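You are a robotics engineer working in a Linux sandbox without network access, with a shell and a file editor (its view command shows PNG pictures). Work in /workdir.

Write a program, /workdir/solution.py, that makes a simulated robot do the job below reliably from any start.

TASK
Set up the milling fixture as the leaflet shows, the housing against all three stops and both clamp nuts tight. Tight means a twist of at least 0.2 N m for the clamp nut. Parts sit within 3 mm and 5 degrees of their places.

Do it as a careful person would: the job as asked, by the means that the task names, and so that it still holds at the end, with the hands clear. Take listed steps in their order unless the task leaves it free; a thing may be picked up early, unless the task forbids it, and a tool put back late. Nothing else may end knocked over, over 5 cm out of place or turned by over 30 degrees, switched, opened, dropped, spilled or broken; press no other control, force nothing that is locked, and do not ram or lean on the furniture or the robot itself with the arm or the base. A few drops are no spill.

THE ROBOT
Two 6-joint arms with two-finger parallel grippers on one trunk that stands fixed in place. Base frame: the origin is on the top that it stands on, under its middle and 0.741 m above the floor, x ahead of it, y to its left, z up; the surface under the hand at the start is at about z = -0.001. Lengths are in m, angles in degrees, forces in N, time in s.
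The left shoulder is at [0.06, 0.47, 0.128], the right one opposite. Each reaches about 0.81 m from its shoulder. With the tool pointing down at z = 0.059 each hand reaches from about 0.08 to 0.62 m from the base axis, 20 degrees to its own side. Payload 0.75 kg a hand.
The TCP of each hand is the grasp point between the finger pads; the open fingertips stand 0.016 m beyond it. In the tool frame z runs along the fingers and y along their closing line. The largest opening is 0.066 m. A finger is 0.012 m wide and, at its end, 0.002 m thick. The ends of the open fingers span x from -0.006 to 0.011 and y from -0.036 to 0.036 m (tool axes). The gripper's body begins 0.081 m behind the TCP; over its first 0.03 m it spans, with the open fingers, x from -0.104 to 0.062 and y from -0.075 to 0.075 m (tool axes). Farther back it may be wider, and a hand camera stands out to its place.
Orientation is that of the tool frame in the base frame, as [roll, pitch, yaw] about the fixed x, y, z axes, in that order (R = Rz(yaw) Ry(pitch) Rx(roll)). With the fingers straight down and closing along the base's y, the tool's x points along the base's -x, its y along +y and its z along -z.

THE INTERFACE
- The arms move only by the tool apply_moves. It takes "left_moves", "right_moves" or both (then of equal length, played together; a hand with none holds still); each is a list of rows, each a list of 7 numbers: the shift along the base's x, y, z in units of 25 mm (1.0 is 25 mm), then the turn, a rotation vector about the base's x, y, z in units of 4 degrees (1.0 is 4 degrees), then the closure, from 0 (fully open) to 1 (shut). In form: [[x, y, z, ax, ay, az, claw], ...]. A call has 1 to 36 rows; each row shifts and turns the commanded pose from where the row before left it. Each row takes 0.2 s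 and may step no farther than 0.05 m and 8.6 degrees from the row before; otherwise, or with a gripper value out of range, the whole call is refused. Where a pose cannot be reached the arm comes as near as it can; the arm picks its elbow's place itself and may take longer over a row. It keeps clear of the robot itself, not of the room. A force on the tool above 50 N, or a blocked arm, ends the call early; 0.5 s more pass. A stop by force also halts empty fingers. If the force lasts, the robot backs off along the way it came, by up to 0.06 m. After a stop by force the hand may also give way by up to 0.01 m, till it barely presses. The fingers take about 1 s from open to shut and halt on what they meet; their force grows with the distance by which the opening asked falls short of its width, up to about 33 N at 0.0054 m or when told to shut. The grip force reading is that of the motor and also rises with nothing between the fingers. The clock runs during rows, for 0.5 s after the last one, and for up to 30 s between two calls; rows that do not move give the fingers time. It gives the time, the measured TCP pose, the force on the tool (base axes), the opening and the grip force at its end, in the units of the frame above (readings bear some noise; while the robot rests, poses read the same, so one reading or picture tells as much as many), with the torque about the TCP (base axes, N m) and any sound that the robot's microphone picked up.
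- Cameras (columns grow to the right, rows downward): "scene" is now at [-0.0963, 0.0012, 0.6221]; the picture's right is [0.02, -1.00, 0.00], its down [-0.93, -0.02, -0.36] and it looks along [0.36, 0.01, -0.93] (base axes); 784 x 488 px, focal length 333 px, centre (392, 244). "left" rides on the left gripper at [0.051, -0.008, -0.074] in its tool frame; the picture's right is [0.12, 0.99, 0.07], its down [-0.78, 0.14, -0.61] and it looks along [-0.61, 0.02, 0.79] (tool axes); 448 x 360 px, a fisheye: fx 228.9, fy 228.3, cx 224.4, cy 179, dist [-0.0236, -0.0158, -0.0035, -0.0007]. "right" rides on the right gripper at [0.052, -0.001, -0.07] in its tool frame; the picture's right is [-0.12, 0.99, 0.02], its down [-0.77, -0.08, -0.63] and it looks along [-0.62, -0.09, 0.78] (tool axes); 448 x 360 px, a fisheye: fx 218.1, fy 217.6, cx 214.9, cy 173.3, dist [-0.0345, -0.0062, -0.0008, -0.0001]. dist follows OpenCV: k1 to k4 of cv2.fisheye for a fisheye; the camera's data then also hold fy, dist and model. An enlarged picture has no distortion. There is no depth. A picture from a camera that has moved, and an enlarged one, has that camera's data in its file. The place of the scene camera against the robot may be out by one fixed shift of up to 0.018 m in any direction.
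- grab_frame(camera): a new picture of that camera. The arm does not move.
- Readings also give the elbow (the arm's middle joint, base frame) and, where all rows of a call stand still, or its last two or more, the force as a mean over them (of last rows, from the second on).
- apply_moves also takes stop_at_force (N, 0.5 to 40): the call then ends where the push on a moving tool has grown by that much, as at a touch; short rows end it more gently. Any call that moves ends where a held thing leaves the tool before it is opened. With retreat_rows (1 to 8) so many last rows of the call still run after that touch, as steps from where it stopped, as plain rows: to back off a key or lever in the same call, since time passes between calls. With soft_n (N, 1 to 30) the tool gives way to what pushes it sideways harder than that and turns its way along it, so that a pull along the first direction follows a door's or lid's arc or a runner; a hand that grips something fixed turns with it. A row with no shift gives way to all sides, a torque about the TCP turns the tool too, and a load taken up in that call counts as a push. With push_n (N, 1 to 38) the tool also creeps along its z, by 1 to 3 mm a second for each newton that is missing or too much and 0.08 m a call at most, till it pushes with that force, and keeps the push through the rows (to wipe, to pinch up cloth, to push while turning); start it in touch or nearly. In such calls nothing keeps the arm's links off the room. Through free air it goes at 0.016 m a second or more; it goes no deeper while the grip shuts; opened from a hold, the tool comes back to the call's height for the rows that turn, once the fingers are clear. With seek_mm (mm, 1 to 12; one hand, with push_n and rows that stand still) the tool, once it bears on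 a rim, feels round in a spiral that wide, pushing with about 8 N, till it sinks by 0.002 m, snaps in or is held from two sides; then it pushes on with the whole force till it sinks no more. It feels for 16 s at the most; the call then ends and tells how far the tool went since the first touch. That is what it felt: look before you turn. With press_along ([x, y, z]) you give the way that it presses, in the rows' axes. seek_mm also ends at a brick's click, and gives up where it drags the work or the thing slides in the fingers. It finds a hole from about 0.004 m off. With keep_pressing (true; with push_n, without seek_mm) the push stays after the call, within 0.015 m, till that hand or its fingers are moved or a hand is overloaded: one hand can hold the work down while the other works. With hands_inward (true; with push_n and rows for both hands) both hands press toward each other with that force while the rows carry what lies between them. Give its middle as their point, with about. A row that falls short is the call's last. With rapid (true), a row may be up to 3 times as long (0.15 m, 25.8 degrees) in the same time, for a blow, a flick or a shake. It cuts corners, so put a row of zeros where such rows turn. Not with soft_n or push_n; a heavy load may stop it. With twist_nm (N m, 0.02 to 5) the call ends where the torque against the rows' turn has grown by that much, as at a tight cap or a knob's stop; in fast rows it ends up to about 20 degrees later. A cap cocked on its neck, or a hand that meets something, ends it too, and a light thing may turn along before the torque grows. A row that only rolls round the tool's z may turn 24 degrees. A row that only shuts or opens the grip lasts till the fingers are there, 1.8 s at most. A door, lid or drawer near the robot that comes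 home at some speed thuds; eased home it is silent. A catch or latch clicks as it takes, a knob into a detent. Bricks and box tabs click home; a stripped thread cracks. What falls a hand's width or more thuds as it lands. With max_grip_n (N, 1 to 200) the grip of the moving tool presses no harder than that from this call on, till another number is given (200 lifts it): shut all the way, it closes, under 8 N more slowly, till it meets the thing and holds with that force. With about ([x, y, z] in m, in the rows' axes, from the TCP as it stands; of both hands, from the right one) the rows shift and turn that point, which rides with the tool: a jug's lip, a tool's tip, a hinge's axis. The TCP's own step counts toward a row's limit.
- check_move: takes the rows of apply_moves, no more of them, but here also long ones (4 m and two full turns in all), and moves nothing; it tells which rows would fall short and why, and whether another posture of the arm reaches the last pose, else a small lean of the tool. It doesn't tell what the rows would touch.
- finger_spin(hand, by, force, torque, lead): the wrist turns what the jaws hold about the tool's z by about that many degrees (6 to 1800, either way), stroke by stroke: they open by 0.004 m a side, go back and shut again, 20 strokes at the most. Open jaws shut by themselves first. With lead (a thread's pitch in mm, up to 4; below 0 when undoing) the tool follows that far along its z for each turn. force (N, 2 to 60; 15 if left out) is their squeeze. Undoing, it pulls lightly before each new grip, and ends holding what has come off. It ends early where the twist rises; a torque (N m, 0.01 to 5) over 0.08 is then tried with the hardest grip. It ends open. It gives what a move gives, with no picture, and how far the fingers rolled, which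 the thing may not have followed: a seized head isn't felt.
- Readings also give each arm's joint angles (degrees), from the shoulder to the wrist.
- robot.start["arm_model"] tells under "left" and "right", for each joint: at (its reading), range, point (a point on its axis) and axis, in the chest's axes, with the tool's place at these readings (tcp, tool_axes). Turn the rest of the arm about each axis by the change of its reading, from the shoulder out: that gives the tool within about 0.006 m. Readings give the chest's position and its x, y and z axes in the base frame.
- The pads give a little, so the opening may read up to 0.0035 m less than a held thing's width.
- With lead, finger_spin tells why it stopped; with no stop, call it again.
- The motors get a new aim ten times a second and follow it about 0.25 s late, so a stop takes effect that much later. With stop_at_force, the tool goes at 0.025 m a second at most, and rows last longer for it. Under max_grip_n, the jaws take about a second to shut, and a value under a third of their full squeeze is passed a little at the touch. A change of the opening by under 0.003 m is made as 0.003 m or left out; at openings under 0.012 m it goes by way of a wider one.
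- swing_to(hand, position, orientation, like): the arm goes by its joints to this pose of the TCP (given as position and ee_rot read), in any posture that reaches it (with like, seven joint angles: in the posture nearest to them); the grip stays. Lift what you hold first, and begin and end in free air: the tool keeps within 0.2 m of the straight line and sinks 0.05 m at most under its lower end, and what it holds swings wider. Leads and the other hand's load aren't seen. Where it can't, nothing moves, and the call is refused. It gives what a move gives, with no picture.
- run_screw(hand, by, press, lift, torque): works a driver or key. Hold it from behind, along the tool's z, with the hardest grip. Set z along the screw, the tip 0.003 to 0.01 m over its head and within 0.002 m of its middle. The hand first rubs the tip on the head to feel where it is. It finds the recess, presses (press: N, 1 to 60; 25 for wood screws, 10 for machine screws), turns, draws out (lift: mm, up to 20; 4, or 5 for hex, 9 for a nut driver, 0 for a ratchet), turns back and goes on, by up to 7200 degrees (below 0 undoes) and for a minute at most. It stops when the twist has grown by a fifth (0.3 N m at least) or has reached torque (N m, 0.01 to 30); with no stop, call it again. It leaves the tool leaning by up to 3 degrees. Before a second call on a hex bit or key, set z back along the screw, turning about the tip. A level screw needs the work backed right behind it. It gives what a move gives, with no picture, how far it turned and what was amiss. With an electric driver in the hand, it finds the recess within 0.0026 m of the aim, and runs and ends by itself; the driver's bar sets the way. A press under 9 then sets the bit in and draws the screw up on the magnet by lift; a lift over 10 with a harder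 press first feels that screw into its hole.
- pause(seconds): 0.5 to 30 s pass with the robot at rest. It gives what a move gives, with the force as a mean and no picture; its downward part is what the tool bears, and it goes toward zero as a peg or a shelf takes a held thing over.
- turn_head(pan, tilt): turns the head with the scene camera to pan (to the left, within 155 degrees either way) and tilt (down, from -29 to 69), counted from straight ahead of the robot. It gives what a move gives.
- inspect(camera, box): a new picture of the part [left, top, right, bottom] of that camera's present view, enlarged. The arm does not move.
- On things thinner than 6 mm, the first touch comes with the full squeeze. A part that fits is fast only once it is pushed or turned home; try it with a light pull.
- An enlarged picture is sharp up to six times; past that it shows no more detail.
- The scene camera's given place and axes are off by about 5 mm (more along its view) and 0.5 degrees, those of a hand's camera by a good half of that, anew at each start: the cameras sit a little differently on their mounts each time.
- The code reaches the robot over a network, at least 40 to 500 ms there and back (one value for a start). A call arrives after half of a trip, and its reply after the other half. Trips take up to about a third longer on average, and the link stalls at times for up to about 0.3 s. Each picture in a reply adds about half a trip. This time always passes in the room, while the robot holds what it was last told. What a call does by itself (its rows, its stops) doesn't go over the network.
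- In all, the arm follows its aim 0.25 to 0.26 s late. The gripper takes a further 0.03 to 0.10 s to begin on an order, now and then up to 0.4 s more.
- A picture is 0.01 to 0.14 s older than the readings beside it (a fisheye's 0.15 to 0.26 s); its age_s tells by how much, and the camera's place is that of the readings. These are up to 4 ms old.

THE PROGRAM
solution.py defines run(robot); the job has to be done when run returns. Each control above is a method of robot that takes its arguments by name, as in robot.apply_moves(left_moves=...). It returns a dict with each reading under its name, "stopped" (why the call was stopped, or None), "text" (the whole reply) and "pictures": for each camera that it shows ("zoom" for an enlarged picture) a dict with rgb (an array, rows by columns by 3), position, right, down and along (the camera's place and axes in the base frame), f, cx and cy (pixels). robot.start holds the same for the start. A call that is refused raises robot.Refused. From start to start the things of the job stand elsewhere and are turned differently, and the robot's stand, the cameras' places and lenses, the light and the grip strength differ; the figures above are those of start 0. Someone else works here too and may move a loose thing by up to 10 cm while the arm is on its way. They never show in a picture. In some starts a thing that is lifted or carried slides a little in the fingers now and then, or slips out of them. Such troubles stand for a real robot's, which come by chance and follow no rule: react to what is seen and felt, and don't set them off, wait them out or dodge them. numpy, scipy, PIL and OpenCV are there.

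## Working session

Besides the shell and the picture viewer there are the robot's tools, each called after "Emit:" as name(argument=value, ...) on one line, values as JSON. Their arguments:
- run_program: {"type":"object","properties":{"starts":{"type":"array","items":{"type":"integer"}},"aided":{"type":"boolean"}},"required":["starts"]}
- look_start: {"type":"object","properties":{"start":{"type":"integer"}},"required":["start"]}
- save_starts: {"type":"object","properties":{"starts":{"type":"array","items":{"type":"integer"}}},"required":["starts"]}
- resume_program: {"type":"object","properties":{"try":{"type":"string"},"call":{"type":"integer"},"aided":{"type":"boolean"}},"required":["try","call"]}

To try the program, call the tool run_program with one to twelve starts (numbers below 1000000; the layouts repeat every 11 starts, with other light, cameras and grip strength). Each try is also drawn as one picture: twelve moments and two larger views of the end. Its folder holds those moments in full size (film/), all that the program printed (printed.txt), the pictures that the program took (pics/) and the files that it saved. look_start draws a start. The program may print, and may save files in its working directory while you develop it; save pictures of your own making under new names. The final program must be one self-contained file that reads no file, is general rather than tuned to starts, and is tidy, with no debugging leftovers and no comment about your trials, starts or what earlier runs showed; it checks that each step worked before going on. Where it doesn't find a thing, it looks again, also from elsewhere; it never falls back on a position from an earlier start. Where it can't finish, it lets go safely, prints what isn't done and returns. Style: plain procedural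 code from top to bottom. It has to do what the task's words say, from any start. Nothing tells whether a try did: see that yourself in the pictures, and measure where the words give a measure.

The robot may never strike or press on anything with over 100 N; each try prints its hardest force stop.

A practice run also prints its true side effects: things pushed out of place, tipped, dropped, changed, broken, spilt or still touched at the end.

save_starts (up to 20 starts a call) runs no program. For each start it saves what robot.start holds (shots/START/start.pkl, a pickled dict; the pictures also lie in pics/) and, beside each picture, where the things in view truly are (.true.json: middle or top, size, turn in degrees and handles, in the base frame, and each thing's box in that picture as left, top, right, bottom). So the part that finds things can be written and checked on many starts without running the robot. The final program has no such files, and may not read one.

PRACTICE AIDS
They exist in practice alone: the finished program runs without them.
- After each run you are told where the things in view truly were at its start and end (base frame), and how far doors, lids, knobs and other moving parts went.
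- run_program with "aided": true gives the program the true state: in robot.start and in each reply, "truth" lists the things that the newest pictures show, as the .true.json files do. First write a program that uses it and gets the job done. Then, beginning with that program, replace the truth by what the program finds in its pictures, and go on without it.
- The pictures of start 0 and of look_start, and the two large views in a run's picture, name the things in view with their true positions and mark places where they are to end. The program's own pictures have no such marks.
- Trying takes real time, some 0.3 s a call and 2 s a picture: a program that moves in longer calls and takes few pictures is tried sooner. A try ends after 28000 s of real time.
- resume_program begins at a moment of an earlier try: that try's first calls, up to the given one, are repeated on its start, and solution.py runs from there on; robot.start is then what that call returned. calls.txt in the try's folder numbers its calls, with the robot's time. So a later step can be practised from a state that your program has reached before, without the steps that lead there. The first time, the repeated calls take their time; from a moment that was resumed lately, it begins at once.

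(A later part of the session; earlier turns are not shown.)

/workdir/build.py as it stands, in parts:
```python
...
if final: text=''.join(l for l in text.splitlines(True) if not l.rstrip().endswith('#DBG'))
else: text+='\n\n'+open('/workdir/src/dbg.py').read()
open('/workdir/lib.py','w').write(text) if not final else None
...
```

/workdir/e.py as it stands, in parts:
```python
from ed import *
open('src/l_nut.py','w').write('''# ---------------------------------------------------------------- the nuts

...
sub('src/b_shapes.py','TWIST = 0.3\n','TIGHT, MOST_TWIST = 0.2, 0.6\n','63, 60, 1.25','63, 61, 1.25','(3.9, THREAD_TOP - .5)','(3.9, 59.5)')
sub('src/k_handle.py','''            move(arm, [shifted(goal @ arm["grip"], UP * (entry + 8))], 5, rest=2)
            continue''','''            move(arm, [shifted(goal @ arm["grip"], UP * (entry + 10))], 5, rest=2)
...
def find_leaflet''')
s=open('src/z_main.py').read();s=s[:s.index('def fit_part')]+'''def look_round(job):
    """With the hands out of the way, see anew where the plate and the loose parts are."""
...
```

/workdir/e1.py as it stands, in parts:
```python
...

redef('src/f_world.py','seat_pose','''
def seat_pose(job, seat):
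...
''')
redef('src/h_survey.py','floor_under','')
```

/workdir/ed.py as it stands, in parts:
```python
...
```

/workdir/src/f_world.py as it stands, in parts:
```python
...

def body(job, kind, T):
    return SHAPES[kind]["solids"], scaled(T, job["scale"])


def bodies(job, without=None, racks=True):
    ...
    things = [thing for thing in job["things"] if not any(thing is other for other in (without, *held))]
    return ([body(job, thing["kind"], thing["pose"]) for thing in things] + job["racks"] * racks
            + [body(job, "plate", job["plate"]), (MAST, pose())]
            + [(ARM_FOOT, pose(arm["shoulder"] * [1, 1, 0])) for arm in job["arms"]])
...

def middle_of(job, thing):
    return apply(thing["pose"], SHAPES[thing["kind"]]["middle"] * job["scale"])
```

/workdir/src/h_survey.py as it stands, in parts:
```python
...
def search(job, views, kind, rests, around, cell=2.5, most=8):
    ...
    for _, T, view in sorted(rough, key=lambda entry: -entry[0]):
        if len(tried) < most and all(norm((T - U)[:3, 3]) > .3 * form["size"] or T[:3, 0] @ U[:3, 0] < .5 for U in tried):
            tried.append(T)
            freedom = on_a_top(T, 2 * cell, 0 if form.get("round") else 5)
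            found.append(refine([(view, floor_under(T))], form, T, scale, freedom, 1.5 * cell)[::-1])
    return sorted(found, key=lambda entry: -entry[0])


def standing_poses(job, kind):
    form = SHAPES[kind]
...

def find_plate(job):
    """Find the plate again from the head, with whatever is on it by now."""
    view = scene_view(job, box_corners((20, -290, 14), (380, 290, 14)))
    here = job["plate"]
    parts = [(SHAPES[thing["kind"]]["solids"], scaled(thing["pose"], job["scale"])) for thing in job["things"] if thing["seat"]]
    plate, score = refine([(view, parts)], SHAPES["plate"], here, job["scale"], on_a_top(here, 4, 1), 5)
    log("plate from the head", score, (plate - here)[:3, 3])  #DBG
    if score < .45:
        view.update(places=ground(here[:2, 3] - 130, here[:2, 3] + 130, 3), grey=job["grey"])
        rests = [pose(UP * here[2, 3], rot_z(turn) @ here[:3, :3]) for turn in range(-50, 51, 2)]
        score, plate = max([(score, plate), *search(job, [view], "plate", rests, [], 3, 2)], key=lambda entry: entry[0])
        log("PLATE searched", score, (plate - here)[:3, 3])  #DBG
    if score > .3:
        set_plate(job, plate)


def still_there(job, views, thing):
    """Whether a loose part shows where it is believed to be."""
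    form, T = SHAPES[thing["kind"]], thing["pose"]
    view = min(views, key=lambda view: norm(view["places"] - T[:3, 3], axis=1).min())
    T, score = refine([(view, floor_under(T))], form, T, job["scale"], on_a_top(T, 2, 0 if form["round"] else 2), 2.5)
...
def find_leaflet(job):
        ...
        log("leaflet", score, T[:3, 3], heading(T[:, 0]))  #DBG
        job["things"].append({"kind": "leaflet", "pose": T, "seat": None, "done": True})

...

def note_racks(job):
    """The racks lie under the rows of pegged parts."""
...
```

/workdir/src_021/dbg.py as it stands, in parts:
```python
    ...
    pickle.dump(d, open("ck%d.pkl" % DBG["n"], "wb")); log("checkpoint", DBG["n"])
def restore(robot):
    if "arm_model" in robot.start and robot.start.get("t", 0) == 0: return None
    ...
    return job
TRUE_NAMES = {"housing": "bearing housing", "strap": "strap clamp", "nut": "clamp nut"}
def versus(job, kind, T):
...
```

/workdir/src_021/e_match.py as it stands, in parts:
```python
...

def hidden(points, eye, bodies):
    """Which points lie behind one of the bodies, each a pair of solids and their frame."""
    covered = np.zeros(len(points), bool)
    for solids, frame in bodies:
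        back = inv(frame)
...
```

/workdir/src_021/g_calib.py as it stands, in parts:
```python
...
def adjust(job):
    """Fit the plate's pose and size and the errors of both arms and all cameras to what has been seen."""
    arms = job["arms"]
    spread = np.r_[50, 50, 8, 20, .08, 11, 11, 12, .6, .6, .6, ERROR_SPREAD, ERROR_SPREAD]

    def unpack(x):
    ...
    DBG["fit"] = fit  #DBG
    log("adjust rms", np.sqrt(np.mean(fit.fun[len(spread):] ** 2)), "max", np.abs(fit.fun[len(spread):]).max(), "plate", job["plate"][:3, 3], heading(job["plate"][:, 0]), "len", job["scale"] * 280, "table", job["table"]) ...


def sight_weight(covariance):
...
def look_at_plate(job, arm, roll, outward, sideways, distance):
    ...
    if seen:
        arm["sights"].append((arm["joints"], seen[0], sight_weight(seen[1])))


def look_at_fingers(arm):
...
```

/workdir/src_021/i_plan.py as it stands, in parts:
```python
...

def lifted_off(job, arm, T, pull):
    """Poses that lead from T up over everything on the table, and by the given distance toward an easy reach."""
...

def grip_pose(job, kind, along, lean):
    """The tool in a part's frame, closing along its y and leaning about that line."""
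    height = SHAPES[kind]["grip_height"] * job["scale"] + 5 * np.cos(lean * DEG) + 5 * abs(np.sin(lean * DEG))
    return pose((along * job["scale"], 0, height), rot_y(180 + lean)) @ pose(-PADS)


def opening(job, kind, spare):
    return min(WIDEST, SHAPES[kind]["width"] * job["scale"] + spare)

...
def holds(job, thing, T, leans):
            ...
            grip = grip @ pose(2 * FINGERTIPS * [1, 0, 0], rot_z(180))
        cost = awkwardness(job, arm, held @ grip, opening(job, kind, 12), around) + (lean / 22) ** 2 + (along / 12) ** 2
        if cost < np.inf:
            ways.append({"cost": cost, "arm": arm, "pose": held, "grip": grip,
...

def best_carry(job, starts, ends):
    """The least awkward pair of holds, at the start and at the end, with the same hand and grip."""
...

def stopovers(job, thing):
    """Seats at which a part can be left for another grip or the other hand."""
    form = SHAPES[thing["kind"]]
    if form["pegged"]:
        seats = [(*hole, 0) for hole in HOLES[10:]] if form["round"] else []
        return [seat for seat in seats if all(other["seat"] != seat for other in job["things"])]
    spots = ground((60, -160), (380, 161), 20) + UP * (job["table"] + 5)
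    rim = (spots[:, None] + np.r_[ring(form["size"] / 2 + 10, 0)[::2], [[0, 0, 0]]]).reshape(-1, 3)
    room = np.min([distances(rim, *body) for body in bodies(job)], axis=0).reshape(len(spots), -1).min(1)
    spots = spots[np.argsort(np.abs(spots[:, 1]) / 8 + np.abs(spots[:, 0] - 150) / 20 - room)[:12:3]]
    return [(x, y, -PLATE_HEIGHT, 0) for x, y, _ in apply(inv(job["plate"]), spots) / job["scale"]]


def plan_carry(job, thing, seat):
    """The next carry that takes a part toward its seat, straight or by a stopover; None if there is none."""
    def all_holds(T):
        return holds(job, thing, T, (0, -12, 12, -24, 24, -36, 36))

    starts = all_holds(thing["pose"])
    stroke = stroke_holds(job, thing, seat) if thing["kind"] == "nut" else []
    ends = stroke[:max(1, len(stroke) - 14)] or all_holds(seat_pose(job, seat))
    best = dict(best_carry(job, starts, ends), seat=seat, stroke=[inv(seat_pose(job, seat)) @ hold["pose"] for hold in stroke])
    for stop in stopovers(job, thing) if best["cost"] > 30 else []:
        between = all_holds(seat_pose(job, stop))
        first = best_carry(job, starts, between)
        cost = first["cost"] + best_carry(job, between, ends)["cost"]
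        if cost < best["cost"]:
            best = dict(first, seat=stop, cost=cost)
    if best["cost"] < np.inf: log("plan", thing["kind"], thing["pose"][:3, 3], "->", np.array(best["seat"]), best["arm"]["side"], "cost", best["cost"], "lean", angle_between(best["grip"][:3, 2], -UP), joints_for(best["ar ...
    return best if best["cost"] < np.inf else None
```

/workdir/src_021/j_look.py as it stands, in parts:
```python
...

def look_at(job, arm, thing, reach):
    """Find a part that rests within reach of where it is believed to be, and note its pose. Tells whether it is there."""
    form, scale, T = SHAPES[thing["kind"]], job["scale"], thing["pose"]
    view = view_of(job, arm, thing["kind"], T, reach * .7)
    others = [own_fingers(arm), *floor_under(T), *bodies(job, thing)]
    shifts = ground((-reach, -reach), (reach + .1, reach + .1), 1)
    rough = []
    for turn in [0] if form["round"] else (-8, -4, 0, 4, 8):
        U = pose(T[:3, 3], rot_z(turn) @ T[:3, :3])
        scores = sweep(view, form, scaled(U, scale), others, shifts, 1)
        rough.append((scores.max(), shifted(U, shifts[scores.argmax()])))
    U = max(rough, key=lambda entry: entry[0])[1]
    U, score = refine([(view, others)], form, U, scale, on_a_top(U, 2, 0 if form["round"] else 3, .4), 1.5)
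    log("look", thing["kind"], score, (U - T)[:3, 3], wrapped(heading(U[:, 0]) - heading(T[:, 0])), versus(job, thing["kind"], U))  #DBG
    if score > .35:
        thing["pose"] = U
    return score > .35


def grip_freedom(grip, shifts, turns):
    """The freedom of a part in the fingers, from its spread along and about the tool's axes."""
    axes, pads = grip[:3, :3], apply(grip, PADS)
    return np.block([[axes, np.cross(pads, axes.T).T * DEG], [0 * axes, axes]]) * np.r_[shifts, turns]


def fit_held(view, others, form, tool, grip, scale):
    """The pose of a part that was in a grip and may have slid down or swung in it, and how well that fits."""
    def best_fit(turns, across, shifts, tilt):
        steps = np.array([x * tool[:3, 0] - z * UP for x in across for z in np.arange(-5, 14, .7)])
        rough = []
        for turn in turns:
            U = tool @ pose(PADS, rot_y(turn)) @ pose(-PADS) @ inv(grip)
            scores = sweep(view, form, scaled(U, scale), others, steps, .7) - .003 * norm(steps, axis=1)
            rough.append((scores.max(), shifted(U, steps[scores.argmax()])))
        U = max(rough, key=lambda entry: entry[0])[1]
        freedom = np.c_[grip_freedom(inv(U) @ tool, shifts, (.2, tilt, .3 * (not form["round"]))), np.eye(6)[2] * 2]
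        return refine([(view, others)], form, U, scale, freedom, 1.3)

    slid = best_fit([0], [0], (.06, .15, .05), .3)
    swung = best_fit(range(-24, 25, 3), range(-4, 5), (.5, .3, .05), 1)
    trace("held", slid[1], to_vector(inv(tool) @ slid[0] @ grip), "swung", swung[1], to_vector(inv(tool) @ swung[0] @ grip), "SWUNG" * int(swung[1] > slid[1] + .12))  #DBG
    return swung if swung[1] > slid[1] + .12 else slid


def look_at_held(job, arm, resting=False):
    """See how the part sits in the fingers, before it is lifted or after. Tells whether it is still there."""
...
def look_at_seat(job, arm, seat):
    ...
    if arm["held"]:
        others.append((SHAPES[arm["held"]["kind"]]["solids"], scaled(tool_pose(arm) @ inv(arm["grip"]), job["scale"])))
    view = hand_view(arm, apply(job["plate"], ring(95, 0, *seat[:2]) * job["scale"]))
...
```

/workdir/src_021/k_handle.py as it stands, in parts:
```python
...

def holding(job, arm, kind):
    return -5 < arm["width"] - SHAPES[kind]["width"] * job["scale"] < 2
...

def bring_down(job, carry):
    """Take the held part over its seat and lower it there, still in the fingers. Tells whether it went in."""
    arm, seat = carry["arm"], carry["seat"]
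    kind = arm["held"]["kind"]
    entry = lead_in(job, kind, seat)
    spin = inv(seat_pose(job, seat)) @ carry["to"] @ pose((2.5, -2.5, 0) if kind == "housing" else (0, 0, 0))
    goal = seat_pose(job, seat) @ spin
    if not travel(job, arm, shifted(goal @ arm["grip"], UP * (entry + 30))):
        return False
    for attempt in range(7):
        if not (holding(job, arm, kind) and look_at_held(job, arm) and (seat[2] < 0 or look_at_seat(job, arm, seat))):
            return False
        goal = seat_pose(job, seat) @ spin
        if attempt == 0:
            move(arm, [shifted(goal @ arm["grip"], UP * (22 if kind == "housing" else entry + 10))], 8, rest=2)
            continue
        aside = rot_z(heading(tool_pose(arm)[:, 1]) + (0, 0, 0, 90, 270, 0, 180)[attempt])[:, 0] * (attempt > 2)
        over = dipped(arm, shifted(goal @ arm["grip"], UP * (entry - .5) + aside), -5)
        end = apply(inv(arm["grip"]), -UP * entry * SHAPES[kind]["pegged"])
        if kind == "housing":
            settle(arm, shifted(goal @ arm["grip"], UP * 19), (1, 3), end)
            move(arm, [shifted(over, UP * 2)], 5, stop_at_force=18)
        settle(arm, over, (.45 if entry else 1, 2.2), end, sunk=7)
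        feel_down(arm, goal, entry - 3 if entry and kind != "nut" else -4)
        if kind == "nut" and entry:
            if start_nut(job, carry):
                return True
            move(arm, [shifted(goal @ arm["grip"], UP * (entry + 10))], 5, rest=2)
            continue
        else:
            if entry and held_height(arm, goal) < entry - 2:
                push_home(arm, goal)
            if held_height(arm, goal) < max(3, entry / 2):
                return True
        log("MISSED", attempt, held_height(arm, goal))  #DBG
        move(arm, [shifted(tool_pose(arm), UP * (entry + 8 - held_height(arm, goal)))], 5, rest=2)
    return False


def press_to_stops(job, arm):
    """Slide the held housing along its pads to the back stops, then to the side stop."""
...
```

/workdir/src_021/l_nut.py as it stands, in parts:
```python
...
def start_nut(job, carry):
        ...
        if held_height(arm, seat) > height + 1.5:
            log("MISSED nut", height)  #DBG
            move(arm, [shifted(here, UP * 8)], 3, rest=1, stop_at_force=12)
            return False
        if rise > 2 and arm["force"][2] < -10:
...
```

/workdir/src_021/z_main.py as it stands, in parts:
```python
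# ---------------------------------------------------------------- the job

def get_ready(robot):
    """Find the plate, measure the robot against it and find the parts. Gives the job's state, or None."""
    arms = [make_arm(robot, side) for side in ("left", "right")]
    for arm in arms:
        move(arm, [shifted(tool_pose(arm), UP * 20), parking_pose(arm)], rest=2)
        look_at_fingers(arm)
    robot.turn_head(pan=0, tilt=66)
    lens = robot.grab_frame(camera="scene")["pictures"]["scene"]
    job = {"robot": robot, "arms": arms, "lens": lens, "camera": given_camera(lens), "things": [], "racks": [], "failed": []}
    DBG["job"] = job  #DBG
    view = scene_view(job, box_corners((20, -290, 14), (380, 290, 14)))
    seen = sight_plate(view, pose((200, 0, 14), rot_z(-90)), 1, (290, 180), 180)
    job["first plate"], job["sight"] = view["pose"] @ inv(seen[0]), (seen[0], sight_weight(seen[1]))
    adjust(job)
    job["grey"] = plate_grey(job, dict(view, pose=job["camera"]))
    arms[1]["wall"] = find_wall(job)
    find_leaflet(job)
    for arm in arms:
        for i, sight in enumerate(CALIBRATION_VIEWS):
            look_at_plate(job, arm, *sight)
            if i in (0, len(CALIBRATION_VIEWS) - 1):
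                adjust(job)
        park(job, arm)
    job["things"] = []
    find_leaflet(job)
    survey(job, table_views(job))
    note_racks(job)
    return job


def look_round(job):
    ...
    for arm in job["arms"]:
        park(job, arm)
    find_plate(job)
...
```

```bash
cd /workdir && cat > e2.py <<'EOF'
from ed import sub, redef
sub('src/f_world.py','def body(job','def placed(job','[body(job, thing["kind"]','[placed(job, thing["kind"]','[body(job, "plate"','[placed(job, "plate"')
redef('src/f_world.py','middle_of','''
def middle_of(job, kind, T):
    return apply(T, SHAPES[kind]["middle"] * job["scale"])


def resting_height(kind, pitch):
    return -(SHAPES[kind]["corners"] @ rot_y(pitch)[2]).min()


def open_steps(job):
    return [step for step in STEPS if not any(thing["done"] and thing["seat"] == step[1] for thing in job["things"])]


def lacking(job):
    """The kinds of which not all parts have been found."""
    known = [thing["kind"] for thing in job["things"]]
    return [kind for kind in dict(STEPS) if known.count(kind) < sum(step[0] == kind for step in STEPS)]
''')
S='src/h_survey.py'
sub(S,'''        if len(tried) < most and all(norm((T - U)[:3, 3]) > .3 * form["size"] or T[:3, 0] @ U[:3, 0] < .5 for U in tried):
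            tried.append(T)
            freedom = on_a_top(T, 2 * cell, 0 if form.get("round") else 5)
            found.append(refine([(view, floor_under(T))], form, T, scale, freedom, 1.5 * cell)[::-1])
''','''        if len(tried) < most and all(norm((T - U)[:3, 3]) > .3 * form["size"] or (T * U)[:3, :3].sum() < 2 for U in tried):
            tried.append(T)
            freedom = on_a_top(T, 2 * cell, 5 * shows_turn(form, T))
            found.append(refine([(view, floor_under(T) + around)], form, T, scale, freedom, 1.5 * cell)[::-1])
''')
redef(S,'standing_poses','''
def resting_poses(job, kind, pitch, height):
    T = pose(UP * (job["table"] + height * job["scale"]), rot_y(pitch))
    return [pose(rotation=rot_z(yaw)) @ T for yaw in np.arange(0, 360, 7.5 if shows_turn(SHAPES[kind], T) else 360)]


def on_top(job, places):
    """Places on the table, raised where a rack, the plate or the housing stands."""
    places = places.copy()
    housings = [placed(job, "housing", thing["pose"]) for thing in job["things"] if thing["kind"] == "housing"]
    for solids, frame in [*job["racks"], placed(job, "plate", job["plate"]), *housings]:
        top = apply(frame, solids[0]["corners"])[:, 2].max()
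        places[distances(places * [1, 1, 0] + UP * (top - 1), solids[:1], frame) < 0, 2] = top - job["table"]
    return places


def seen_at(job, views, kind, T, around=()):
    """How well a part shows close to a pose, and its pose there."""
    view = min(views, key=lambda view: norm(view["places"] - T[:3, 3], axis=1).min())
    freedom = on_a_top(T, 2, 2 * shows_turn(SHAPES[kind], T))
    return refine([(view, [*floor_under(T), *around])], SHAPES[kind], T, job["scale"], freedom, 2.5)[::-1]
''')
redef(S,'survey','''
def survey(job, views, step=(None, None)):
    """Add the lacking parts to the known things. Once a step is in hand they may also have fallen, or be in its seat."""
    around = [body for body in bodies(job, racks=False) if body[0] is not MAST]
    found, new = [], []
    for kind in lacking(job):
        form = SHAPES[kind]
        finds = search(job, views, kind, resting_poses(job, kind, 0, form["pegged"] * RACK_HEIGHT), around)
        if step[0]:
            raised = [dict(view, places=on_top(job, view["places"])) for view in views]
            for pitch in form["tumbles"] + [0] * (not form["pegged"]):
                rests = resting_poses(job, kind, pitch, resting_height(kind, pitch))
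                finds += [(score - .03, T) for score, T in search(job, raised, kind, rests, around)]
        if step[0] == kind:
            finds.append(seen_at(job, views, kind, seat_pose(job, step[1]), around))
        for score, T in finds:
            doubts = sum(norm((T - U)[:3, 3]) < 8 and T[:3, 2] @ U[:3, 2] > .9 for U in job["doubted"])
            found.append((score - .1 * doubts, kind, T))
    for score, kind, T in sorted(found, key=lambda entry: -entry[0]):
        free = all(distances([middle_of(job, kind, T)], *placed(job, thing["kind"], thing["pose"])) > 3 for thing in job["things"])
        if free and score > .2: trace("survey", kind, score, T[:3, 3], heading(T[:, 1]) - 90, "z", T[:3, 2], kind in lacking(job))  #DBG
        if score > .3 and kind in lacking(job) and free:
            new.append({"kind": kind, "pose": T, "seat": None, "done": False, "meant for": step[1]})
            job["things"].append(new[-1])
    note_racks(job, new)
''')
redef(S,'find_plate','''
def find_plate(job):
    """Find the plate again from the head, with whatever is on it by now."""
    def fit(T):
        parts = [placed(job, thing["kind"], T @ inv(here) @ thing["pose"]) for thing in job["things"] if thing["seat"]]
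        return refine([(view, parts)], SHAPES["plate"], T, job["scale"], on_a_top(T, 4, 1), 5)

    here = job["plate"]
    view = scene_view(job, here[:3, 3] + box_corners((-190, -270, 0), (190, 270, 0)))
    fits = [fit(here)]
    log("plate from the head", fits[0][1], (fits[0][0] - here)[:3, 3])  #DBG
    if fits[0][1] < .5:
        view.update(places=ground(here[:2, 3] - 130, here[:2, 3] + 130, 3), grey=job["grey"])
        rests = [pose(UP * here[2, 3], rot_z(turn) @ here[:3, :3]) for turn in range(-50, 51, 2)]
        fits += [fit(T) for _, T in search(job, [view], "plate", rests, [], 3, 3)]
        log("PLATE searched", [(f[1], (f[0] - here)[:3, 3]) for f in fits])  #DBG
    plate, score = max(fits, key=lambda entry: entry[1])
    if score > .35:
        set_plate(job, plate)
''')
redef(S,'still_there','''
def hand_table_views(job):
    """Pictures of the table from the hands, for what the head can't see."""
    views = []
    for y, x in itertools.product((-450, -225, 0, 225, 450), (70, 290)):
        arm, aim = job["arms"][y < 0], np.array([x, y, job["table"]])
        make_way(job, arm)
        goals = [pointing_down(aim + rot_z(yaw) @ [-130, 0, 200], yaw) for yaw in range(0, 360, 30)]
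        room = [min(leeway(arm, T), clearance(job, T, WIDEST) - 8, norm((T[:3, 3] - arm["shoulder"])[:2]) - 200) for T in goals]
        if max(room) > 0 and travel(job, arm, goals[np.argmax(room)]):
            view = hand_view(arm, aim + box_corners((-140, -140, 0), (140, 140, 30)))
            views.append(dict(view, places=ground(aim - 115, aim + 115, 2.5), grey=arm["grey"]))
    return views
''')
redef(S,'note_racks','''
def note_racks(job, things):
    """The racks lie under the rows of pegged parts."""
    feet = [thing["pose"][:3, 3] for thing in things if SHAPES[thing["kind"]]["pegged"] and upright(thing["pose"])]
    for a, b in itertools.combinations(feet, 2):
        length = norm(b - a) / job["scale"]
        if length < 74:
            frame = scaled(pose(a, rot_z(heading(b - a))), job["scale"])
            job["racks"].append(([cuboid(-34, length + 34, -24, 24, -RACK_HEIGHT, 0, 99)], frame))
''')

P='src/i_plan.py'
sub(P,'''def lifted_off(''','''# Leans of the hand against a part's axis, and the further ones that serve to raise a fallen part.
LEANS = [0, -12, 12, -24, 24, -36, 36]
SLANTS = [side * lean for lean in (45, 54, 70, 90, 110, 126, 135, 144) for side in (-1, 1)]


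def lifted_off(''')
redef(P,'grip_pose','''
def grip_pose(job, kind, along, lean):
    """The tool in a part's frame, closing along its y and leaning about that line."""
    form, scale, cos, sin = SHAPES[kind], job["scale"], np.cos(lean * DEG), abs(np.sin(lean * DEG))
    if lean in SLANTS:
        return pose(UP * (form["waist"] * scale + 2 * cos), rot_y(180 + lean)) @ pose(-PADS - 2 * UP)
    return pose((along * scale, 0, form["grip_height"] * scale + 5 * (cos + sin)), rot_y(180 + lean)) @ pose(-PADS)
''')
sub(P,'''        cost = awkwardness(job, arm, held @ grip, opening(job, kind, 12), around) + (lean / 22) ** 2 + (along / 12) ** 2
''','''        tool = held @ grip
        tilt = angle_between(tool[:3, 2], -UP)
        if abs(tool[2, 1]) > .1 or tilt > 56:
            continue
        cost = awkwardness(job, arm, tool, opening(job, kind, 12), around) + (tilt / 22) ** 2 + (along / 12) ** 2
''')
redef(P,'best_carry','''
def best_carry(job, starts, ends, limit=np.inf):
    """The least awkward pair of holds, at the start and at the end, with the same hand and grip."""
    pairs = [(a["cost"] + b["cost"], a, b) for a in starts for b in ends if a["manner"] == b["manner"]]
    for cost, a, b in sorted(pairs, key=lambda pair: pair[0]):
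        if cost < limit and in_reach(job, a) and in_reach(job, b):
            return {"cost": cost, "arm": a["arm"], "grip": a["grip"], "from": a, "to": b}
    return {"cost": np.inf}
''')
redef(P,'stopovers','''
def stopovers(job, thing):
    """Seats at which a part can be left for another grip or the other hand; a fallen one may be laid down anew."""
    kind, form = thing["kind"], SHAPES[thing["kind"]]
    spots = ground((60, -160), (380, 161), 20) + UP * (job["table"] + 5)
    rim = (spots[:, None] + np.r_[ring(form["size"] / 2 + 10, 0)[::2], [[0, 0, 0]]]).reshape(-1, 3)
    room = np.min([distances(rim, *body) for body in bodies(job)], axis=0).reshape(len(spots), -1).min(1)
    spots = spots[np.argsort(np.abs(spots[:, 1]) / 8 + np.abs(spots[:, 0] - 150) / 20 - room)[:12:3]]
    spots = apply(inv(job["plate"]), spots)[:, :2] / job["scale"]
    seats = [(*spot, -PLATE_HEIGHT, 0) for spot in spots]
    if form["pegged"]:
        seats = [(*hole, 0) for hole in HOLES[10:] if form["round"]]
    if not upright(thing["pose"]):
        seats += [(*spot, resting_height(kind, pitch) - PLATE_HEIGHT, yaw, pitch)
                  for spot in spots for yaw in range(0, 360, 30) for pitch in form["tumbles"] if pitch != 180]
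    return [seat for seat in seats if all(other["seat"] != seat for other in job["things"])]
''')
redef(P,'plan_carry','''
def plan_carry(job, thing, seat):
    """The next carry that takes a part toward its seat, straight or by a stopover; None if there is none."""
    fallen = not upright(thing["pose"])
    leans = LEANS + SLANTS * fallen
    starts = [arm["hold"] for arm in job["arms"] if arm["held"] is thing] or holds(job, thing, thing["pose"], leans)
    stroke = stroke_holds(job, thing, seat) if thing["kind"] == "nut" else []
    ends = stroke[:max(1, len(stroke) - 14)] if thing["kind"] == "nut" else holds(job, thing, seat_pose(job, seat), leans)
    best = dict(best_carry(job, starts, ends), seat=seat)
    for stop in stopovers(job, thing) if best["cost"] > 30 + 20 * fallen else []:
        between = holds(job, thing, seat_pose(job, stop), leans)
        onward = best_carry(job, between, ends, best["cost"])["cost"]
        first = best_carry(job, starts, [dict(hold, cost=hold["cost"] + onward) for hold in between], best["cost"])
        if first["cost"] < best["cost"]:
            best = dict(first, seat=stop)
        if fallen and upright(seat_pose(job, stop)):
            ends = ends + [dict(hold, cost=hold["cost"] + onward) for hold in between]
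    if best["cost"] == np.inf:
        log("NO PLAN", thing["kind"], len(starts), len(ends))  #DBG
        return None
    back = inv(seat_pose(job, best["seat"]))
    log("plan", thing["kind"], thing["pose"][:3, 3], "->", np.array(best["seat"]), best["from"]["manner"], "cost", best["cost"], *[joints_for(best["arm"], best[k]["pose"] @ best["grip"]).round() for k in ("from", "to")])  #DBG
    return dict(best, spin=back @ best["to"]["pose"], stroke=[back @ hold["pose"] for hold in stroke])
''')

L='src/j_look.py'
redef(L,'look_at','''
def look_at(job, arm, thing, reach):
    """Find a part that rests within reach of where it is believed to be, and note its pose.

    Tells whether it is there, and the way round that it was believed to be.
    """
    def best_fit(T):
        others, rough = [own_fingers(arm), *floor_under(T), *bodies(job, thing, racks=False)], []
        for turn in (-8, -4, 0, 4, 8) if shows_turn(form, T) else [0]:
            U = pose(T[:3, 3], rot_z(turn) @ T[:3, :3])
            scores = sweep(view, form, scaled(U, scale), others, shifts, 1)
            rough.append((scores.max(), shifted(U, shifts[scores.argmax()])))
        U = max(rough, key=lambda entry: entry[0])[1]
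        return refine([(view, others)], form, U, scale, on_a_top(U, 2, 3 * shows_turn(form, U), .4), 1.5)

    form, scale = SHAPES[thing["kind"]], job["scale"]
    view = view_of(job, arm, thing["kind"], thing["pose"], reach * .7)
    shifts, middle = ground((-reach, -reach), (reach + .1, reach + .1), 1), form["middle"] * scale
    found, score = best_fit(thing["pose"])
    log("look", thing["kind"], score, (found - thing["pose"])[:3, 3], wrapped(heading(found[:, 1]) - heading(thing["pose"][:, 1])), versus(job, thing["kind"], found))  #DBG
    for turn in form["twins"]:
        twin, twin_score = best_fit(thing["pose"] @ pose(middle, turn) @ pose(-middle))
        if twin_score > max(score, .35) + .06:
            log("TWIN", twin_score)  #DBG
            thing["pose"] = twin
            return False
    if score > .35:
        thing["pose"] = found
    else:
        forget(job, thing)
        job["doubted"].append(thing["pose"])
    return score > .35


def forget(job, thing):
    job["things"] = [other for other in job["things"] if other is not thing]
''')
redef(L,'fit_held','''
def fit_held(view, others, form, tool, grip, scale):
    """The pose of a part that was in a grip and may have slid down or swung in it, and how well that fits."""
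    def best_fit(turns, across, shifts, tilt):
        steps = np.array([x * tool[:3, 0] - z * UP for x in across for z in np.arange(-5, 14, .7)])
        rough = []
        for turn in turns:
            U = tool @ pose(PADS, rot_y(turn)) @ pose(-PADS) @ inv(grip)
            scores = sweep(view, form, scaled(U, scale), others, steps, .7) - .003 * norm(steps, axis=1)
            rough.append((scores.max(), shifted(U, steps[scores.argmax()])))
        U = max(rough, key=lambda entry: entry[0])[1]
        freedom = np.c_[grip_freedom(inv(U) @ tool, shifts, (.2, tilt, .3 * (not form["round"]))), on_a_top(U, 0, 0, 2)[:, 2]]
        return refine([(view, others)], form, U, scale, freedom, 1.3)

    slid = best_fit([0], [0], (.06, .15, .05), .3)
    swung = best_fit(range(-24, 25, 3), range(-4, 5), (.5, .3, .05), 1)
    loosely = refine([(view, others)], form, slid[0], scale, np.eye(6)[:, :3] * .6, 1.3)[1]
    trace("held", slid[1], loosely, to_vector(inv(tool) @ slid[0] @ grip), "swung", swung[1], to_vector(inv(tool) @ swung[0] @ grip), "SWUNG" * int(swung[1] > max(slid[1] + .12, loosely + .05)))  #DBG
    return swung if swung[1] > max(slid[1] + .12, loosely + .05) else slid
''')
sub(L,'''        others.append((SHAPES[arm["held"]["kind"]]["solids"], scaled(tool_pose(arm) @ inv(arm["grip"]), job["scale"])))''',
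'''        others.append(placed(job, arm["held"]["kind"], tool_pose(arm) @ inv(arm["grip"])))''')

K='src/k_handle.py'
redef(K,'pick_up','''
def depth_of(job, kind, T, tool):
    """How far the fingertips are under the top of a part."""
    return apply(T, SHAPES[kind]["corners"] * job["scale"])[:, 2].max() - apply(tool, FINGERTIPS)[2] + 5 * abs(tool[2, 0])


def near_seat(job, thing, seat):
    return upright(thing["pose"]) and norm((thing["pose"] - seat_pose(job, seat))[:3, 3]) < 12


def approach(job, thing, carry):
    """Take the open hand close over a part and look at it. Tells whether it is there."""
    arm, kind, seat = carry["arm"], thing["kind"], thing["meant for"]
    thing["pose"] = carry["from"]["pose"]
    depth = depth_of(job, kind, thing["pose"], thing["pose"] @ carry["grip"])
    arm["claw"] = 1 - opening(job, kind, 14) / WIDEST
    return (travel(job, arm, shifted(thing["pose"] @ carry["grip"], UP * (depth + 30))) and look_at(job, arm, thing, 12)
            and move(arm, [shifted(thing["pose"] @ carry["grip"], UP * (depth + 8))], 10, rest=2)
            and (not near_seat(job, thing, seat) or look_at_seat(job, arm, seat)) and look_at(job, arm, thing, 4))


def take_hold(job, thing, carry):
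    """Grip the part under the hand. Tells whether the hand then holds it."""
    arm, kind = carry["arm"], thing["kind"]
    grasp = thing["pose"] @ carry["grip"]
    depth = depth_of(job, kind, thing["pose"], grasp)
    if (settle(arm, shifted(grasp, UP * (depth + 6)), (1.2, 4))
            and move(arm, [shifted(grasp, UP * 2.5)], 5, stop_at_force=18) and settle(arm, grasp, (.8, .9))):
        set_opening(arm, 0)
        log("gripped", arm["width"] - SHAPES[kind]["width"] * job["scale"], to_vector(inv(grasp) @ tool_pose(arm)), arm["force"])  #DBG
    if arm["claw"] < 1 or not holding(job, arm, kind):
        set_opening(arm, opening(job, kind, 14))
        back_off(arm, depth + 25)
        return False
    slip = to_vector(inv(grasp) @ tool_pose(arm))
    arm.update(held=thing, hold=carry["from"], grip=carry["grip"] @ from_vector(slip * [1, 0, 1, 0, 1, 0]))
    look_at_held(job, arm, resting=True)
    return True
''')
redef(K,'bring_down','''
def bring_down(job, carry):
    """Lift the held part, take it over its seat and lower it there, still in the fingers. Tells whether it went in."""
    arm, seat = carry["arm"], carry["seat"]
    kind = arm["held"]["kind"]
    entry = lead_in(job, kind, seat)
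    spin = shifted(carry["spin"], OFF_THE_STOPS * (kind == "housing"))
    back_off(arm, 30)
    drop_hook(job, arm, 0)  #DBG
    if not (holding(job, arm, kind) and travel(job, arm, shifted(seat_pose(job, seat) @ spin @ arm["grip"], UP * (entry + 30)))):
        return False
    drop_hook(job, arm, 1)  #DBG
    for attempt in range(7):
        if not (holding(job, arm, kind) and look_at_held(job, arm) and (seat[2] < 0 or look_at_seat(job, arm, seat))):
            return False
        goal = seat_pose(job, seat) @ spin
        if attempt == 0:
            move(arm, [shifted(goal @ arm["grip"], UP * (22 if kind == "housing" else entry + 10))], 8, rest=2)
            continue
        aside = rot_z(heading(tool_pose(arm)[:, 1]) + (0, 0, 0, 90, 270, 0, 180)[attempt])[:, 0] * (attempt > 2)
        over = dipped(arm, shifted(goal @ arm["grip"], UP * (entry - .5) + aside), -5)
        end = apply(inv(arm["grip"]), -UP * entry * SHAPES[kind]["pegged"])
        if kind == "housing":
            settle(arm, shifted(goal @ arm["grip"], UP * 19), (1, 3), end)
            move(arm, [shifted(over, UP * 2)], 5, stop_at_force=18)
        settle(arm, over, (.45 if entry else 1, 2.2), end, sunk=7)
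        if kind == "nut" and entry:
            feel_down(arm, goal, -NUT_TRAVEL)
            if start_nut(job, carry):
                return holding(job, arm, kind)
        else:
            feel_down(arm, goal, entry - 3 if entry else -4)
            if entry and held_height(arm, goal) < entry - 2:
                push_home(arm, goal)
            if held_height(arm, goal) < max(3, entry / 2):
                return holding(job, arm, kind)
        log("MISSED", attempt, held_height(arm, goal))  #DBG
        move(arm, [shifted(tool_pose(arm), UP * (entry + 9 - held_height(arm, goal)))], 4, rest=2, stop_at_force=25)
    return False
''')
redef(K,'press_to_stops','''
def press_to_stops(job, arm, seat):
    """Slide the held housing along its pads to the back stops, then to the side stop."""
    goal = seat_pose(job, seat) @ arm["grip"]
    goal[2, 3] = tool_pose(arm)[2, 3]
    for beyond in ((2, 3, -1.5), (-3.5, 2.5, -1.5), (-3.5, 4, -1.5)):
        move(arm, [shifted(goal, job["plate"][:3, :3] @ beyond)], 2, rest=1, touching=True)
        trace("press", to_vector(inv(job["plate"]) @ tool_pose(arm) @ inv(arm["grip"])), arm["force"] @ job["plate"][:3, :3])  #DBG
    job["presses"] += 1
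''')
redef(K,'let_go','''
def let_go(job, arm, kind, pressing=False):
    """Open the hand, take the strain off it and draw it up."""
    here = tool_pose(arm)
    if not pressing:
        move(arm, [here], touching=True)
    set_opening(arm, opening(job, kind, 11))
    if pressing:
        move(arm, [shifted(here, UP * 2)], touching=True)
    arm["held"] = None
    back_off(arm, depth_of(job, kind, here @ inv(arm["grip"]), here) + 12)


def put_down(job, thing, carry):
    """Seat the held part, let go of it and look at it. Tells whether it is there."""
    arm, seat, kind = carry["arm"], carry["seat"], thing["kind"]
    pressing = kind == "housing" and seat == thing["meant for"]
    if not (pressing and near_seat(job, thing, seat) or bring_down(job, carry)):
        return False
    if pressing:
        press_to_stops(job, arm, seat)
    let_go(job, arm, kind, pressing)
    thing["pose"], thing["seat"] = seat_pose(job, seat), seat if seat[2] >= 0 else None
    return (seat[2] < 0 or look_at_seat(job, arm, seat)) and look_at(job, arm, thing, 5)


def put_back(job, arm):
    """Set the held part down where it was taken from."""
    thing = arm["held"]
    goal = thing["pose"] @ arm["grip"]
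    if any(travel(job, arm, shifted(goal, UP * 45)) for _ in range(3)):
        settle(arm, shifted(goal, UP * 26), (.6, 3))
    move(arm, [shifted(tool_pose(arm), UP * (goal - tool_pose(arm))[2, 3])], 4, stop_at_force=15)
    let_go(job, arm, thing["kind"])
''')
sub(K,'def holding(','''OFF_THE_STOPS = np.array([2.5, -2.5, 0])


def holding(''')

N='src/l_nut.py'
sub(N,'''            move(arm, [shifted(here, UP * 8)], 3, rest=1, stop_at_force=12)
''','')
redef(N,'tighten','''
def tighten(job, nut, carry):
    """Run the nut down, in short bites once it bears, till it has stood the twist several times. Tells whether it has."""
    def gained():
        return np.array(twists) - min(np.median(twists[:9]), .12)

    arm, seat = carry["arm"], seat_pose(job, carry["seat"])
    twists, tight = job["twists"].setdefault(carry["seat"], [0.0]), False
    for _ in range(30):
        height = -min(NUT_TRAVEL, PITCH * (.4 + len(twists) / 8.4)) * job["scale"]
        if tight or len(twists) > 120 or not grip_anew(job, carry, height):
            break
        goals = stroke_from_here(job, carry, held_height(arm, seat))
        offs = []  #DBG
        while goals and not tight:
            count = 1 if gained()[-2:].max() > TIGHT / 2 else 3
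            free = move(arm, goals[:count], touching=True, twist_nm=MOST_TWIST)
            stalled = "torque grew" in (arm["reply"]["stopped"] or "")
            twists.append(MOST_TWIST if stalled else arm["reply"][arm["side"] + "_torque"][2])
            tight = (gained()[-6:] > TIGHT).sum() >= 4 or (gained()[-2:] > 2 * TIGHT).all()
            astray = norm((tool_pose(arm) @ inv(arm["grip"]) - seat)[:2, 3])
            offs.append(astray)  #DBG
            goals = goals[count:] if free and astray < (2.5 if gained()[-1] > TIGHT / 2 else 4) else []
        trace("stroke", len(twists), "aim %.1f" % height, held_height(arm, seat), np.array(twists[-len(offs):]), np.round(offs, 1), near_truth(seat))  #DBG
    let_go(job, arm, "nut")
    nut["pose"] = shifted(seat, UP * height)
    return tight
''')
sub('src/g_calib.py','''        arm["sights"].append((arm["joints"], seen[0], sight_weight(seen[1])))
''','''        arm["sights"].append((arm["joints"], seen[0], sight_weight(seen[1])))
        arm["grey"] = plate_grey(job, view)
''','''all cameras to what has been seen."""''','''all cameras to what has been seen.

    Gives the misfit, which is about 1 or less when all agrees.
    """''',
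''' "table", job["table"])  #DBG
''',''' "table", job["table"])  #DBG
    return np.sqrt(np.mean(fit.fun[len(spread):] ** 2))
''')
open('src/z_main.py','w').write('''# ---------------------------------------------------------------- the job

def measure_robot(job, pan, tilt):
    """Find the plate from the head and measure both arms against it. Tells whether that worked."""
    job["robot"].turn_head(pan=pan, tilt=tilt)
    job["lens"] = job["robot"].grab_frame(camera="scene")["pictures"]["scene"]
    job["camera"] = given_camera(job["lens"])
    view = scene_view(job, box_corners((20, -290, 14), (380, 290, 14)) + [0, 8 * pan, 0])
    seen = sight_plate(view, pose((200, 8 * pan, 14), rot_z(-90)), 1, (290, 180), 180)
    if not seen:
        return False
    job["first plate"], job["sight"] = view["pose"] @ inv(seen[0]), (seen[0], sight_weight(seen[1]))
    for arm in job["arms"]:
        arm["sights"] = []
    job.pop("fit", None)
    misfit = adjust(job)
    job["grey"] = plate_grey(job, dict(view, pose=job["camera"]))
    job["arms"][1]["wall"] = find_wall(job)
    find_leaflet(job)
    for arm in job["arms"]:
        for sight in CALIBRATION_VIEWS:
            look_at_plate(job, arm, *sight)
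            if len(arm["sights"]) == 1 or sight is CALIBRATION_VIEWS[-1]:
                misfit = adjust(job)
        park(job, arm)
    return misfit < 2 and all(len(arm["sights"]) >= 5 for arm in job["arms"])


def get_ready(job):
    """Measure the robot and find the parts. Tells whether the work can begin."""
    for arm in job["arms"]:
        move(arm, [shifted(tool_pose(arm), UP * 20), parking_pose(arm)], rest=2)
        look_at_fingers(arm)
    if not any(measure_robot(job, pan, tilt) for pan, tilt in ((0, 66), (0, 63), (12, 66), (-12, 66))):
        return False
    find_leaflet(job)
    survey(job, table_views(job))
    return True


def next_part(job, kind, seat):
    """The part that is on its way to a seat, or else of the loose ones of its kind the one toward the seat's side."""
    loose = [thing for thing in job["things"] if thing["kind"] == kind and not thing["done"]]
    begun = [arm["held"] for arm in job["arms"] if arm["held"]] or [thing for thing in loose if thing["meant for"] == seat]
    rank = sorted(step[1] for step in open_steps(job) if step[0] == kind).index(seat)
    loose = begun or sorted(loose, key=lambda thing: -thing["pose"][1, 3])[:rank + 1]
    return loose[-1] if loose else None


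def look_round(job, step):
    """See anew where the plate and the loose parts are: from the head and, if the step's part is lacking, from the hands."""
    for arm in job["arms"]:
        park(job, arm)
    find_plate(job)
    views = table_views(job)
    for thing in job["things"]:
        if not thing["done"] and all(arm["held"] is not thing for arm in job["arms"]):
            around = [body for body in bodies(job, thing, racks=False) if body[0] is not MAST]
            if seen_at(job, views, thing["kind"], thing["pose"], around)[0] < .3:
                log("LOST", thing["kind"], thing["pose"][:3, 3])  #DBG
                forget(job, thing)
    survey(job, views, step)
    if step[0] in lacking(job):
        log("HAND VIEWS")  #DBG
        survey(job, hand_table_views(job) or views, step)


def sits_right(job, thing, seat):
    off = inv(seat_pose(job, seat)) @ thing["pose"]
    turn = 0 if SHAPES[thing["kind"]]["round"] else heading(off[:, 0])
    if not near_seat(job, thing, seat):
        return False
    log("placed", thing["kind"], off[:3, 3], turn)  #DBG
    if thing["kind"] == "housing":
        gaps = apply(off, HOLES[3:6]) - HOLES[3:6]
        return max(-gaps[0, 1], -gaps[1, 1], gaps[2, 0]) < .3 + .15 * job["presses"] and norm(off[:2, 3]) < 3
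    return thing["kind"] == "nut" or norm(off[:3, 3]) < 2.5 and abs(turn) < 3


def advance(job, thing, seat):
    """Carry a part to its seat or to a stopover, unless it sits right already. Tells whether that went as planned."""
    thing["meant for"] = seat
    carry = plan_carry(job, thing, seat)
    if not carry:
        forget(job, thing)
        job["doubted"].append(thing["pose"])
        return False
    arm = carry["arm"]
    make_way(job, arm)
    if not (arm["held"] or approach(job, thing, carry) and (sits_right(job, thing, seat) or take_hold(job, thing, carry))):
        job["failed"].append(carry["from"]["pose"] @ carry["grip"])
        return False
    if arm["held"] and not put_down(job, thing, carry):
        job["failed"] += [carry["to"]["pose"] @ carry["grip"]] * int(holding(job, arm, thing["kind"]))
        return False
    if sits_right(job, thing, seat):
        thing["seat"] = seat
        thing["done"] = thing["kind"] != "nut" or tighten(job, thing, carry)
    return True


def recover(job, step, stuck):
    """After a mishap: note a part that has left the fingers, put one back that won't go in, and look round."""
    for arm in job["arms"]:
        if arm["held"] and not holding(job, arm, arm["held"]["kind"]):
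            forget(job, arm["held"])
            arm["held"], job["checked"] = None, False
        elif arm["held"] and stuck:
            put_back(job, arm)
    look_round(job, step)


def work(job):
    """Take the leaflet's steps in their order. Before a nut goes on, the parts that it will clamp are checked again."""
    tries = dict.fromkeys(STEPS, 0)
    while open_steps(job) and max(tries.values()) < 12:
        step = kind, seat = open_steps(job)[0]
        held = any(arm["held"] for arm in job["arms"])
        if kind == "nut" and not job["checked"] and not held:
            job["checked"] = True
            clamped = [nut[0] for nut in job["twists"]]
            for thing in job["things"]:
                if thing["kind"] == "housing" and not clamped or thing["kind"] == "strap" and thing["seat"][0] not in clamped:
                    thing["done"] = False
            continue
        checkpoint(job)  #DBG
        tries[step] += 1
        thing = next_part(job, kind, seat)
        if not (thing and advance(job, thing, seat)):
            log("TROUBLE", kind, [(bool(arm["held"]), arm["width"]) for arm in job["arms"]])  #DBG
            tries[step] += 3 * (not thing)
            recover(job, step, held)


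def run(robot):
    robot = Spy(robot)  #DBG
    job = {"robot": robot, "things": [], "racks": [], "failed": [], "doubted": [], "twists": {}, "presses": 0, "checked": False}
    if restore(job): work(job); return finish(job)  #DBG
    job["arms"] = [make_arm(robot, side) for side in ("left", "right")]
    if get_ready(job):
        work(job)
        finish(job)
    else:
        print("Not done: the fixture's plate could not be found and measured.")


def finish(job):
    for arm in job["arms"]:
        if arm["held"]:
            put_back(job, arm)
        park(job, arm)
    for kind, seat in open_steps(job):
        print(f"Not done: the {kind} at ({seat[0]:.0f}, {seat[1]:.0f}) mm on the plate.")
    final_report(job)  #DBG
''')
sub('src/h_survey.py','''        job["things"].append({"kind": "leaflet", "pose": T, "seat": None, "done": True})''','''        job["things"] = [{"kind": "leaflet", "pose": T, "seat": None, "done": True}]''')
D='src/dbg.py'
s=open(D).read();a=s.index('def restore');b=s.index('TRUE_NAMES =')
s=s[:a]+'''def restore(job):
    robot = job["robot"]; DBG["job"] = job
    if "arm_model" in robot.start and robot.start.get("t", 0) == 0: return False
    run, n = open("/workdir/resume.txt").read().split()
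    job.update(pickle.load(open("/workdir/runs/%s/ck%s.pkl" % (run, n), "rb"))); DBG["n"] = int(n)
    for a in job["arms"]: a["robot"] = robot
    return True
'''+s[b:]+'''def final_report(job):
    view = scene_view(job, apply(job["plate"], box_corners((-150, -80, 0), (150, 80, 60))))
    seated = [t for t in job["things"] if t["seat"]]
    plate, score = refine([(view, [placed(job, t["kind"], t["pose"]) for t in seated])], SHAPES["plate"], job["plate"], job["scale"], on_a_top(job["plate"], 4, 1), 4)
    set_plate(job, plate); out = []
    for t in seated:
        if t["kind"] in ("housing", "strap"):
            T, sc = refine([(view, [b for b in bodies(job, t) if b[0] is not MAST])], SHAPES[t["kind"]], t["pose"], job["scale"], on_a_top(t["pose"], 2, 2), 2.5)
            out.append("%s %.2f %s" % (t["kind"], sc, to_vector(inv(seat_pose(job, t["seat"])) @ T)[[0, 1, 5]].round(1)))
    log("END real", time.time() - DBG["t0"], "open", len(open_steps(job)), *out)
DROPS = {}
def drop_hook(job, arm, where):
    start = int(os.getcwd().split("start")[-1].split("_")[0]); i = STEPS.index(open_steps(job)[0])
    if DROPS.get(start, {}).get(i, (None,))[0] == where and i not in job.setdefault("dropped", []):
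        job["dropped"].append(i); step, tilt = DROPS[start][i][1:]
        T = shifted(tool_pose(arm), UP * step[2])
        move(arm, [T, shifted(T, [step[0], step[1], 0]) @ pose(PADS, rot_y(tilt)) @ pose(-PADS)], 20); set_opening(arm, 66); move(arm, [shifted(tool_pose(arm), UP * 40)]); set_opening(arm, 0)
        log("DROP HOOK", arm["held"]["kind"])
'''
open(D,'w').write(s)
EOF
python3 e2.py && python3 build.py && python3 -m pyflakes solution.py 2>&1 | head; sed -i 's/LOST\\|lay down/LOST\\|TWIN\\|NO PLAN\\|HAND VIEWS\\|DROP HOOK/' ev.sh
```

```text
python3.13: No module named pyflakes
```

```bash
cd /workdir && cat > e3.py <<'EOF'
from ed import sub, redef
sub('src/k_handle.py','''        move(arm, [shifted(tool_pose(arm), UP * (entry + 9 - held_height(arm, goal)))], 4, rest=2, stop_at_force=25)
''','''        move(arm, [shifted(tool_pose(arm), UP * 7), shifted(goal @ arm["grip"], UP * hover)], 5, rest=2)
''','''            move(arm, [shifted(goal @ arm["grip"], UP * (22 if kind == "housing" else entry + 10))], 8, rest=2)
''','''            move(arm, [shifted(goal @ arm["grip"], UP * hover)], 8, rest=2)
''','''    entry = lead_in(job, kind, seat)
    spin''','''    entry = lead_in(job, kind, seat)
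    hover = 22 if kind == "housing" else entry + 10
    spin''')
sub('src/l_nut.py','''            log("MISSED nut", height)  #DBG
            return False
''','''            log("MISSED nut", height)  #DBG
            return not move(arm, [shifted(here, UP * 12)], 3, rest=1, stop_at_force=18)
''')
EOF
python3 e3.py && python3 build.py && cat > chk.py <<'EOF'
import ast,builtins,sys
src=open('solution.py').read();t=ast.parse(src)
g=set(dir(builtins))
for n in t.body:
    if isinstance(n,(ast.FunctionDef,ast.ClassDef)): g.add(n.name)
    elif isinstance(n,(ast.Import,ast.ImportFrom)): g|={(a.asname or a.name) for a in n.names}
    else: g|={x.id for x in ast.walk(n) if isinstance(x,ast.Name) and isinstance(x.ctx,ast.Store)}
used={x.id for x in ast.walk(t) if isinstance(x,ast.Name) and isinstance(x.ctx,ast.Load)}
for f in t.body:
    if isinstance(f,ast.FunctionDef):
        st={x.id for x in ast.walk(f) if isinstance(x,ast.Name) and isinstance(x.ctx,ast.Store)}|{x.arg for x in ast.walk(f) if isinstance(x,ast.arg)}|{x.name for x in ast.walk(f) if isinstance(x,ast.FunctionDef) and x is not f}
        ld={x.id for x in ast.walk(f) if isinstance(x,ast.Name) and isinstance(x.ctx,ast.Load)}
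        if ld-st-g: print(f.name,'undefined',ld-st-g)
        if st-ld-{'_'}: print(f.name,'unused',st-ld-{'_'})
        if st&(g-set(dir(builtins))): print(f.name,'shadows',st&(g-set(dir(builtins)))-{'x','y','_','side','lean','hole','spot','part'} or '') if st&(g-set(dir(builtins)))-{'x','y','_','side','lean','hole','spot','part'} else 0
print('unused globals',g-set(dir(builtins))-used)
print('long lines',[i+1 for i,l in enumerate(src.splitlines()) if len(l)>130 and '#DBG' not in l][:20])
EOF
python3 chk.py
```

```text
solid shadows {'sides'}
cuboid shadows {'z1', 'z0'}
hidden shadows {'bodies'}
restore shadows {'run'}
final_report unused {'score'}
unused globals {'_'}
long lines [995, 1770, 1792, 1796, 1800, 1809]
```

```bash
cd /workdir && python3 - <<'EOF'
from ed import sub
sub('src/dbg.py','''    for a in job["arms"]: a["robot"] = robot
''','''    for a in job["arms"]: a["robot"] = robot; a.setdefault("grey", job["grey"])
    for t in job["things"]: t.setdefault("meant for", None)
''')
sub('src/e_match.py','def hidden(points, eye, bodies):','def hidden(points, eye, around):','    for solids, frame in bodies:','    for solids, frame in around:','"""Which points lie behind one of the bodies, each','"""Which points lie behind one of the bodies around, each')
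EOF
python3 build.py; grep -h "checkpoint\|plan nut" runs/021_start5/log.txt | cut -c1-60 | tail -5; echo "021_start5 $(grep -h -B30 'plan nut' runs/021_start5/log.txt | grep checkpoint | head -1 | awk '{print $NF}')" > resume.txt; cat resume.txt
```

```text
[559 659s] plan nut [ 58.71 222.37  -4.12] -> [ -92.78 -139.
[606 702s] plan nut [81.51 79.73 -3.93] -> [82  0 54  0] rig
[720 935s] checkpoint 720
[744 942s] plan nut [ -9.5  278.04  -4.12] -> [-82   0  54  
[894 1244s] checkpoint 894
021_start5 496
```

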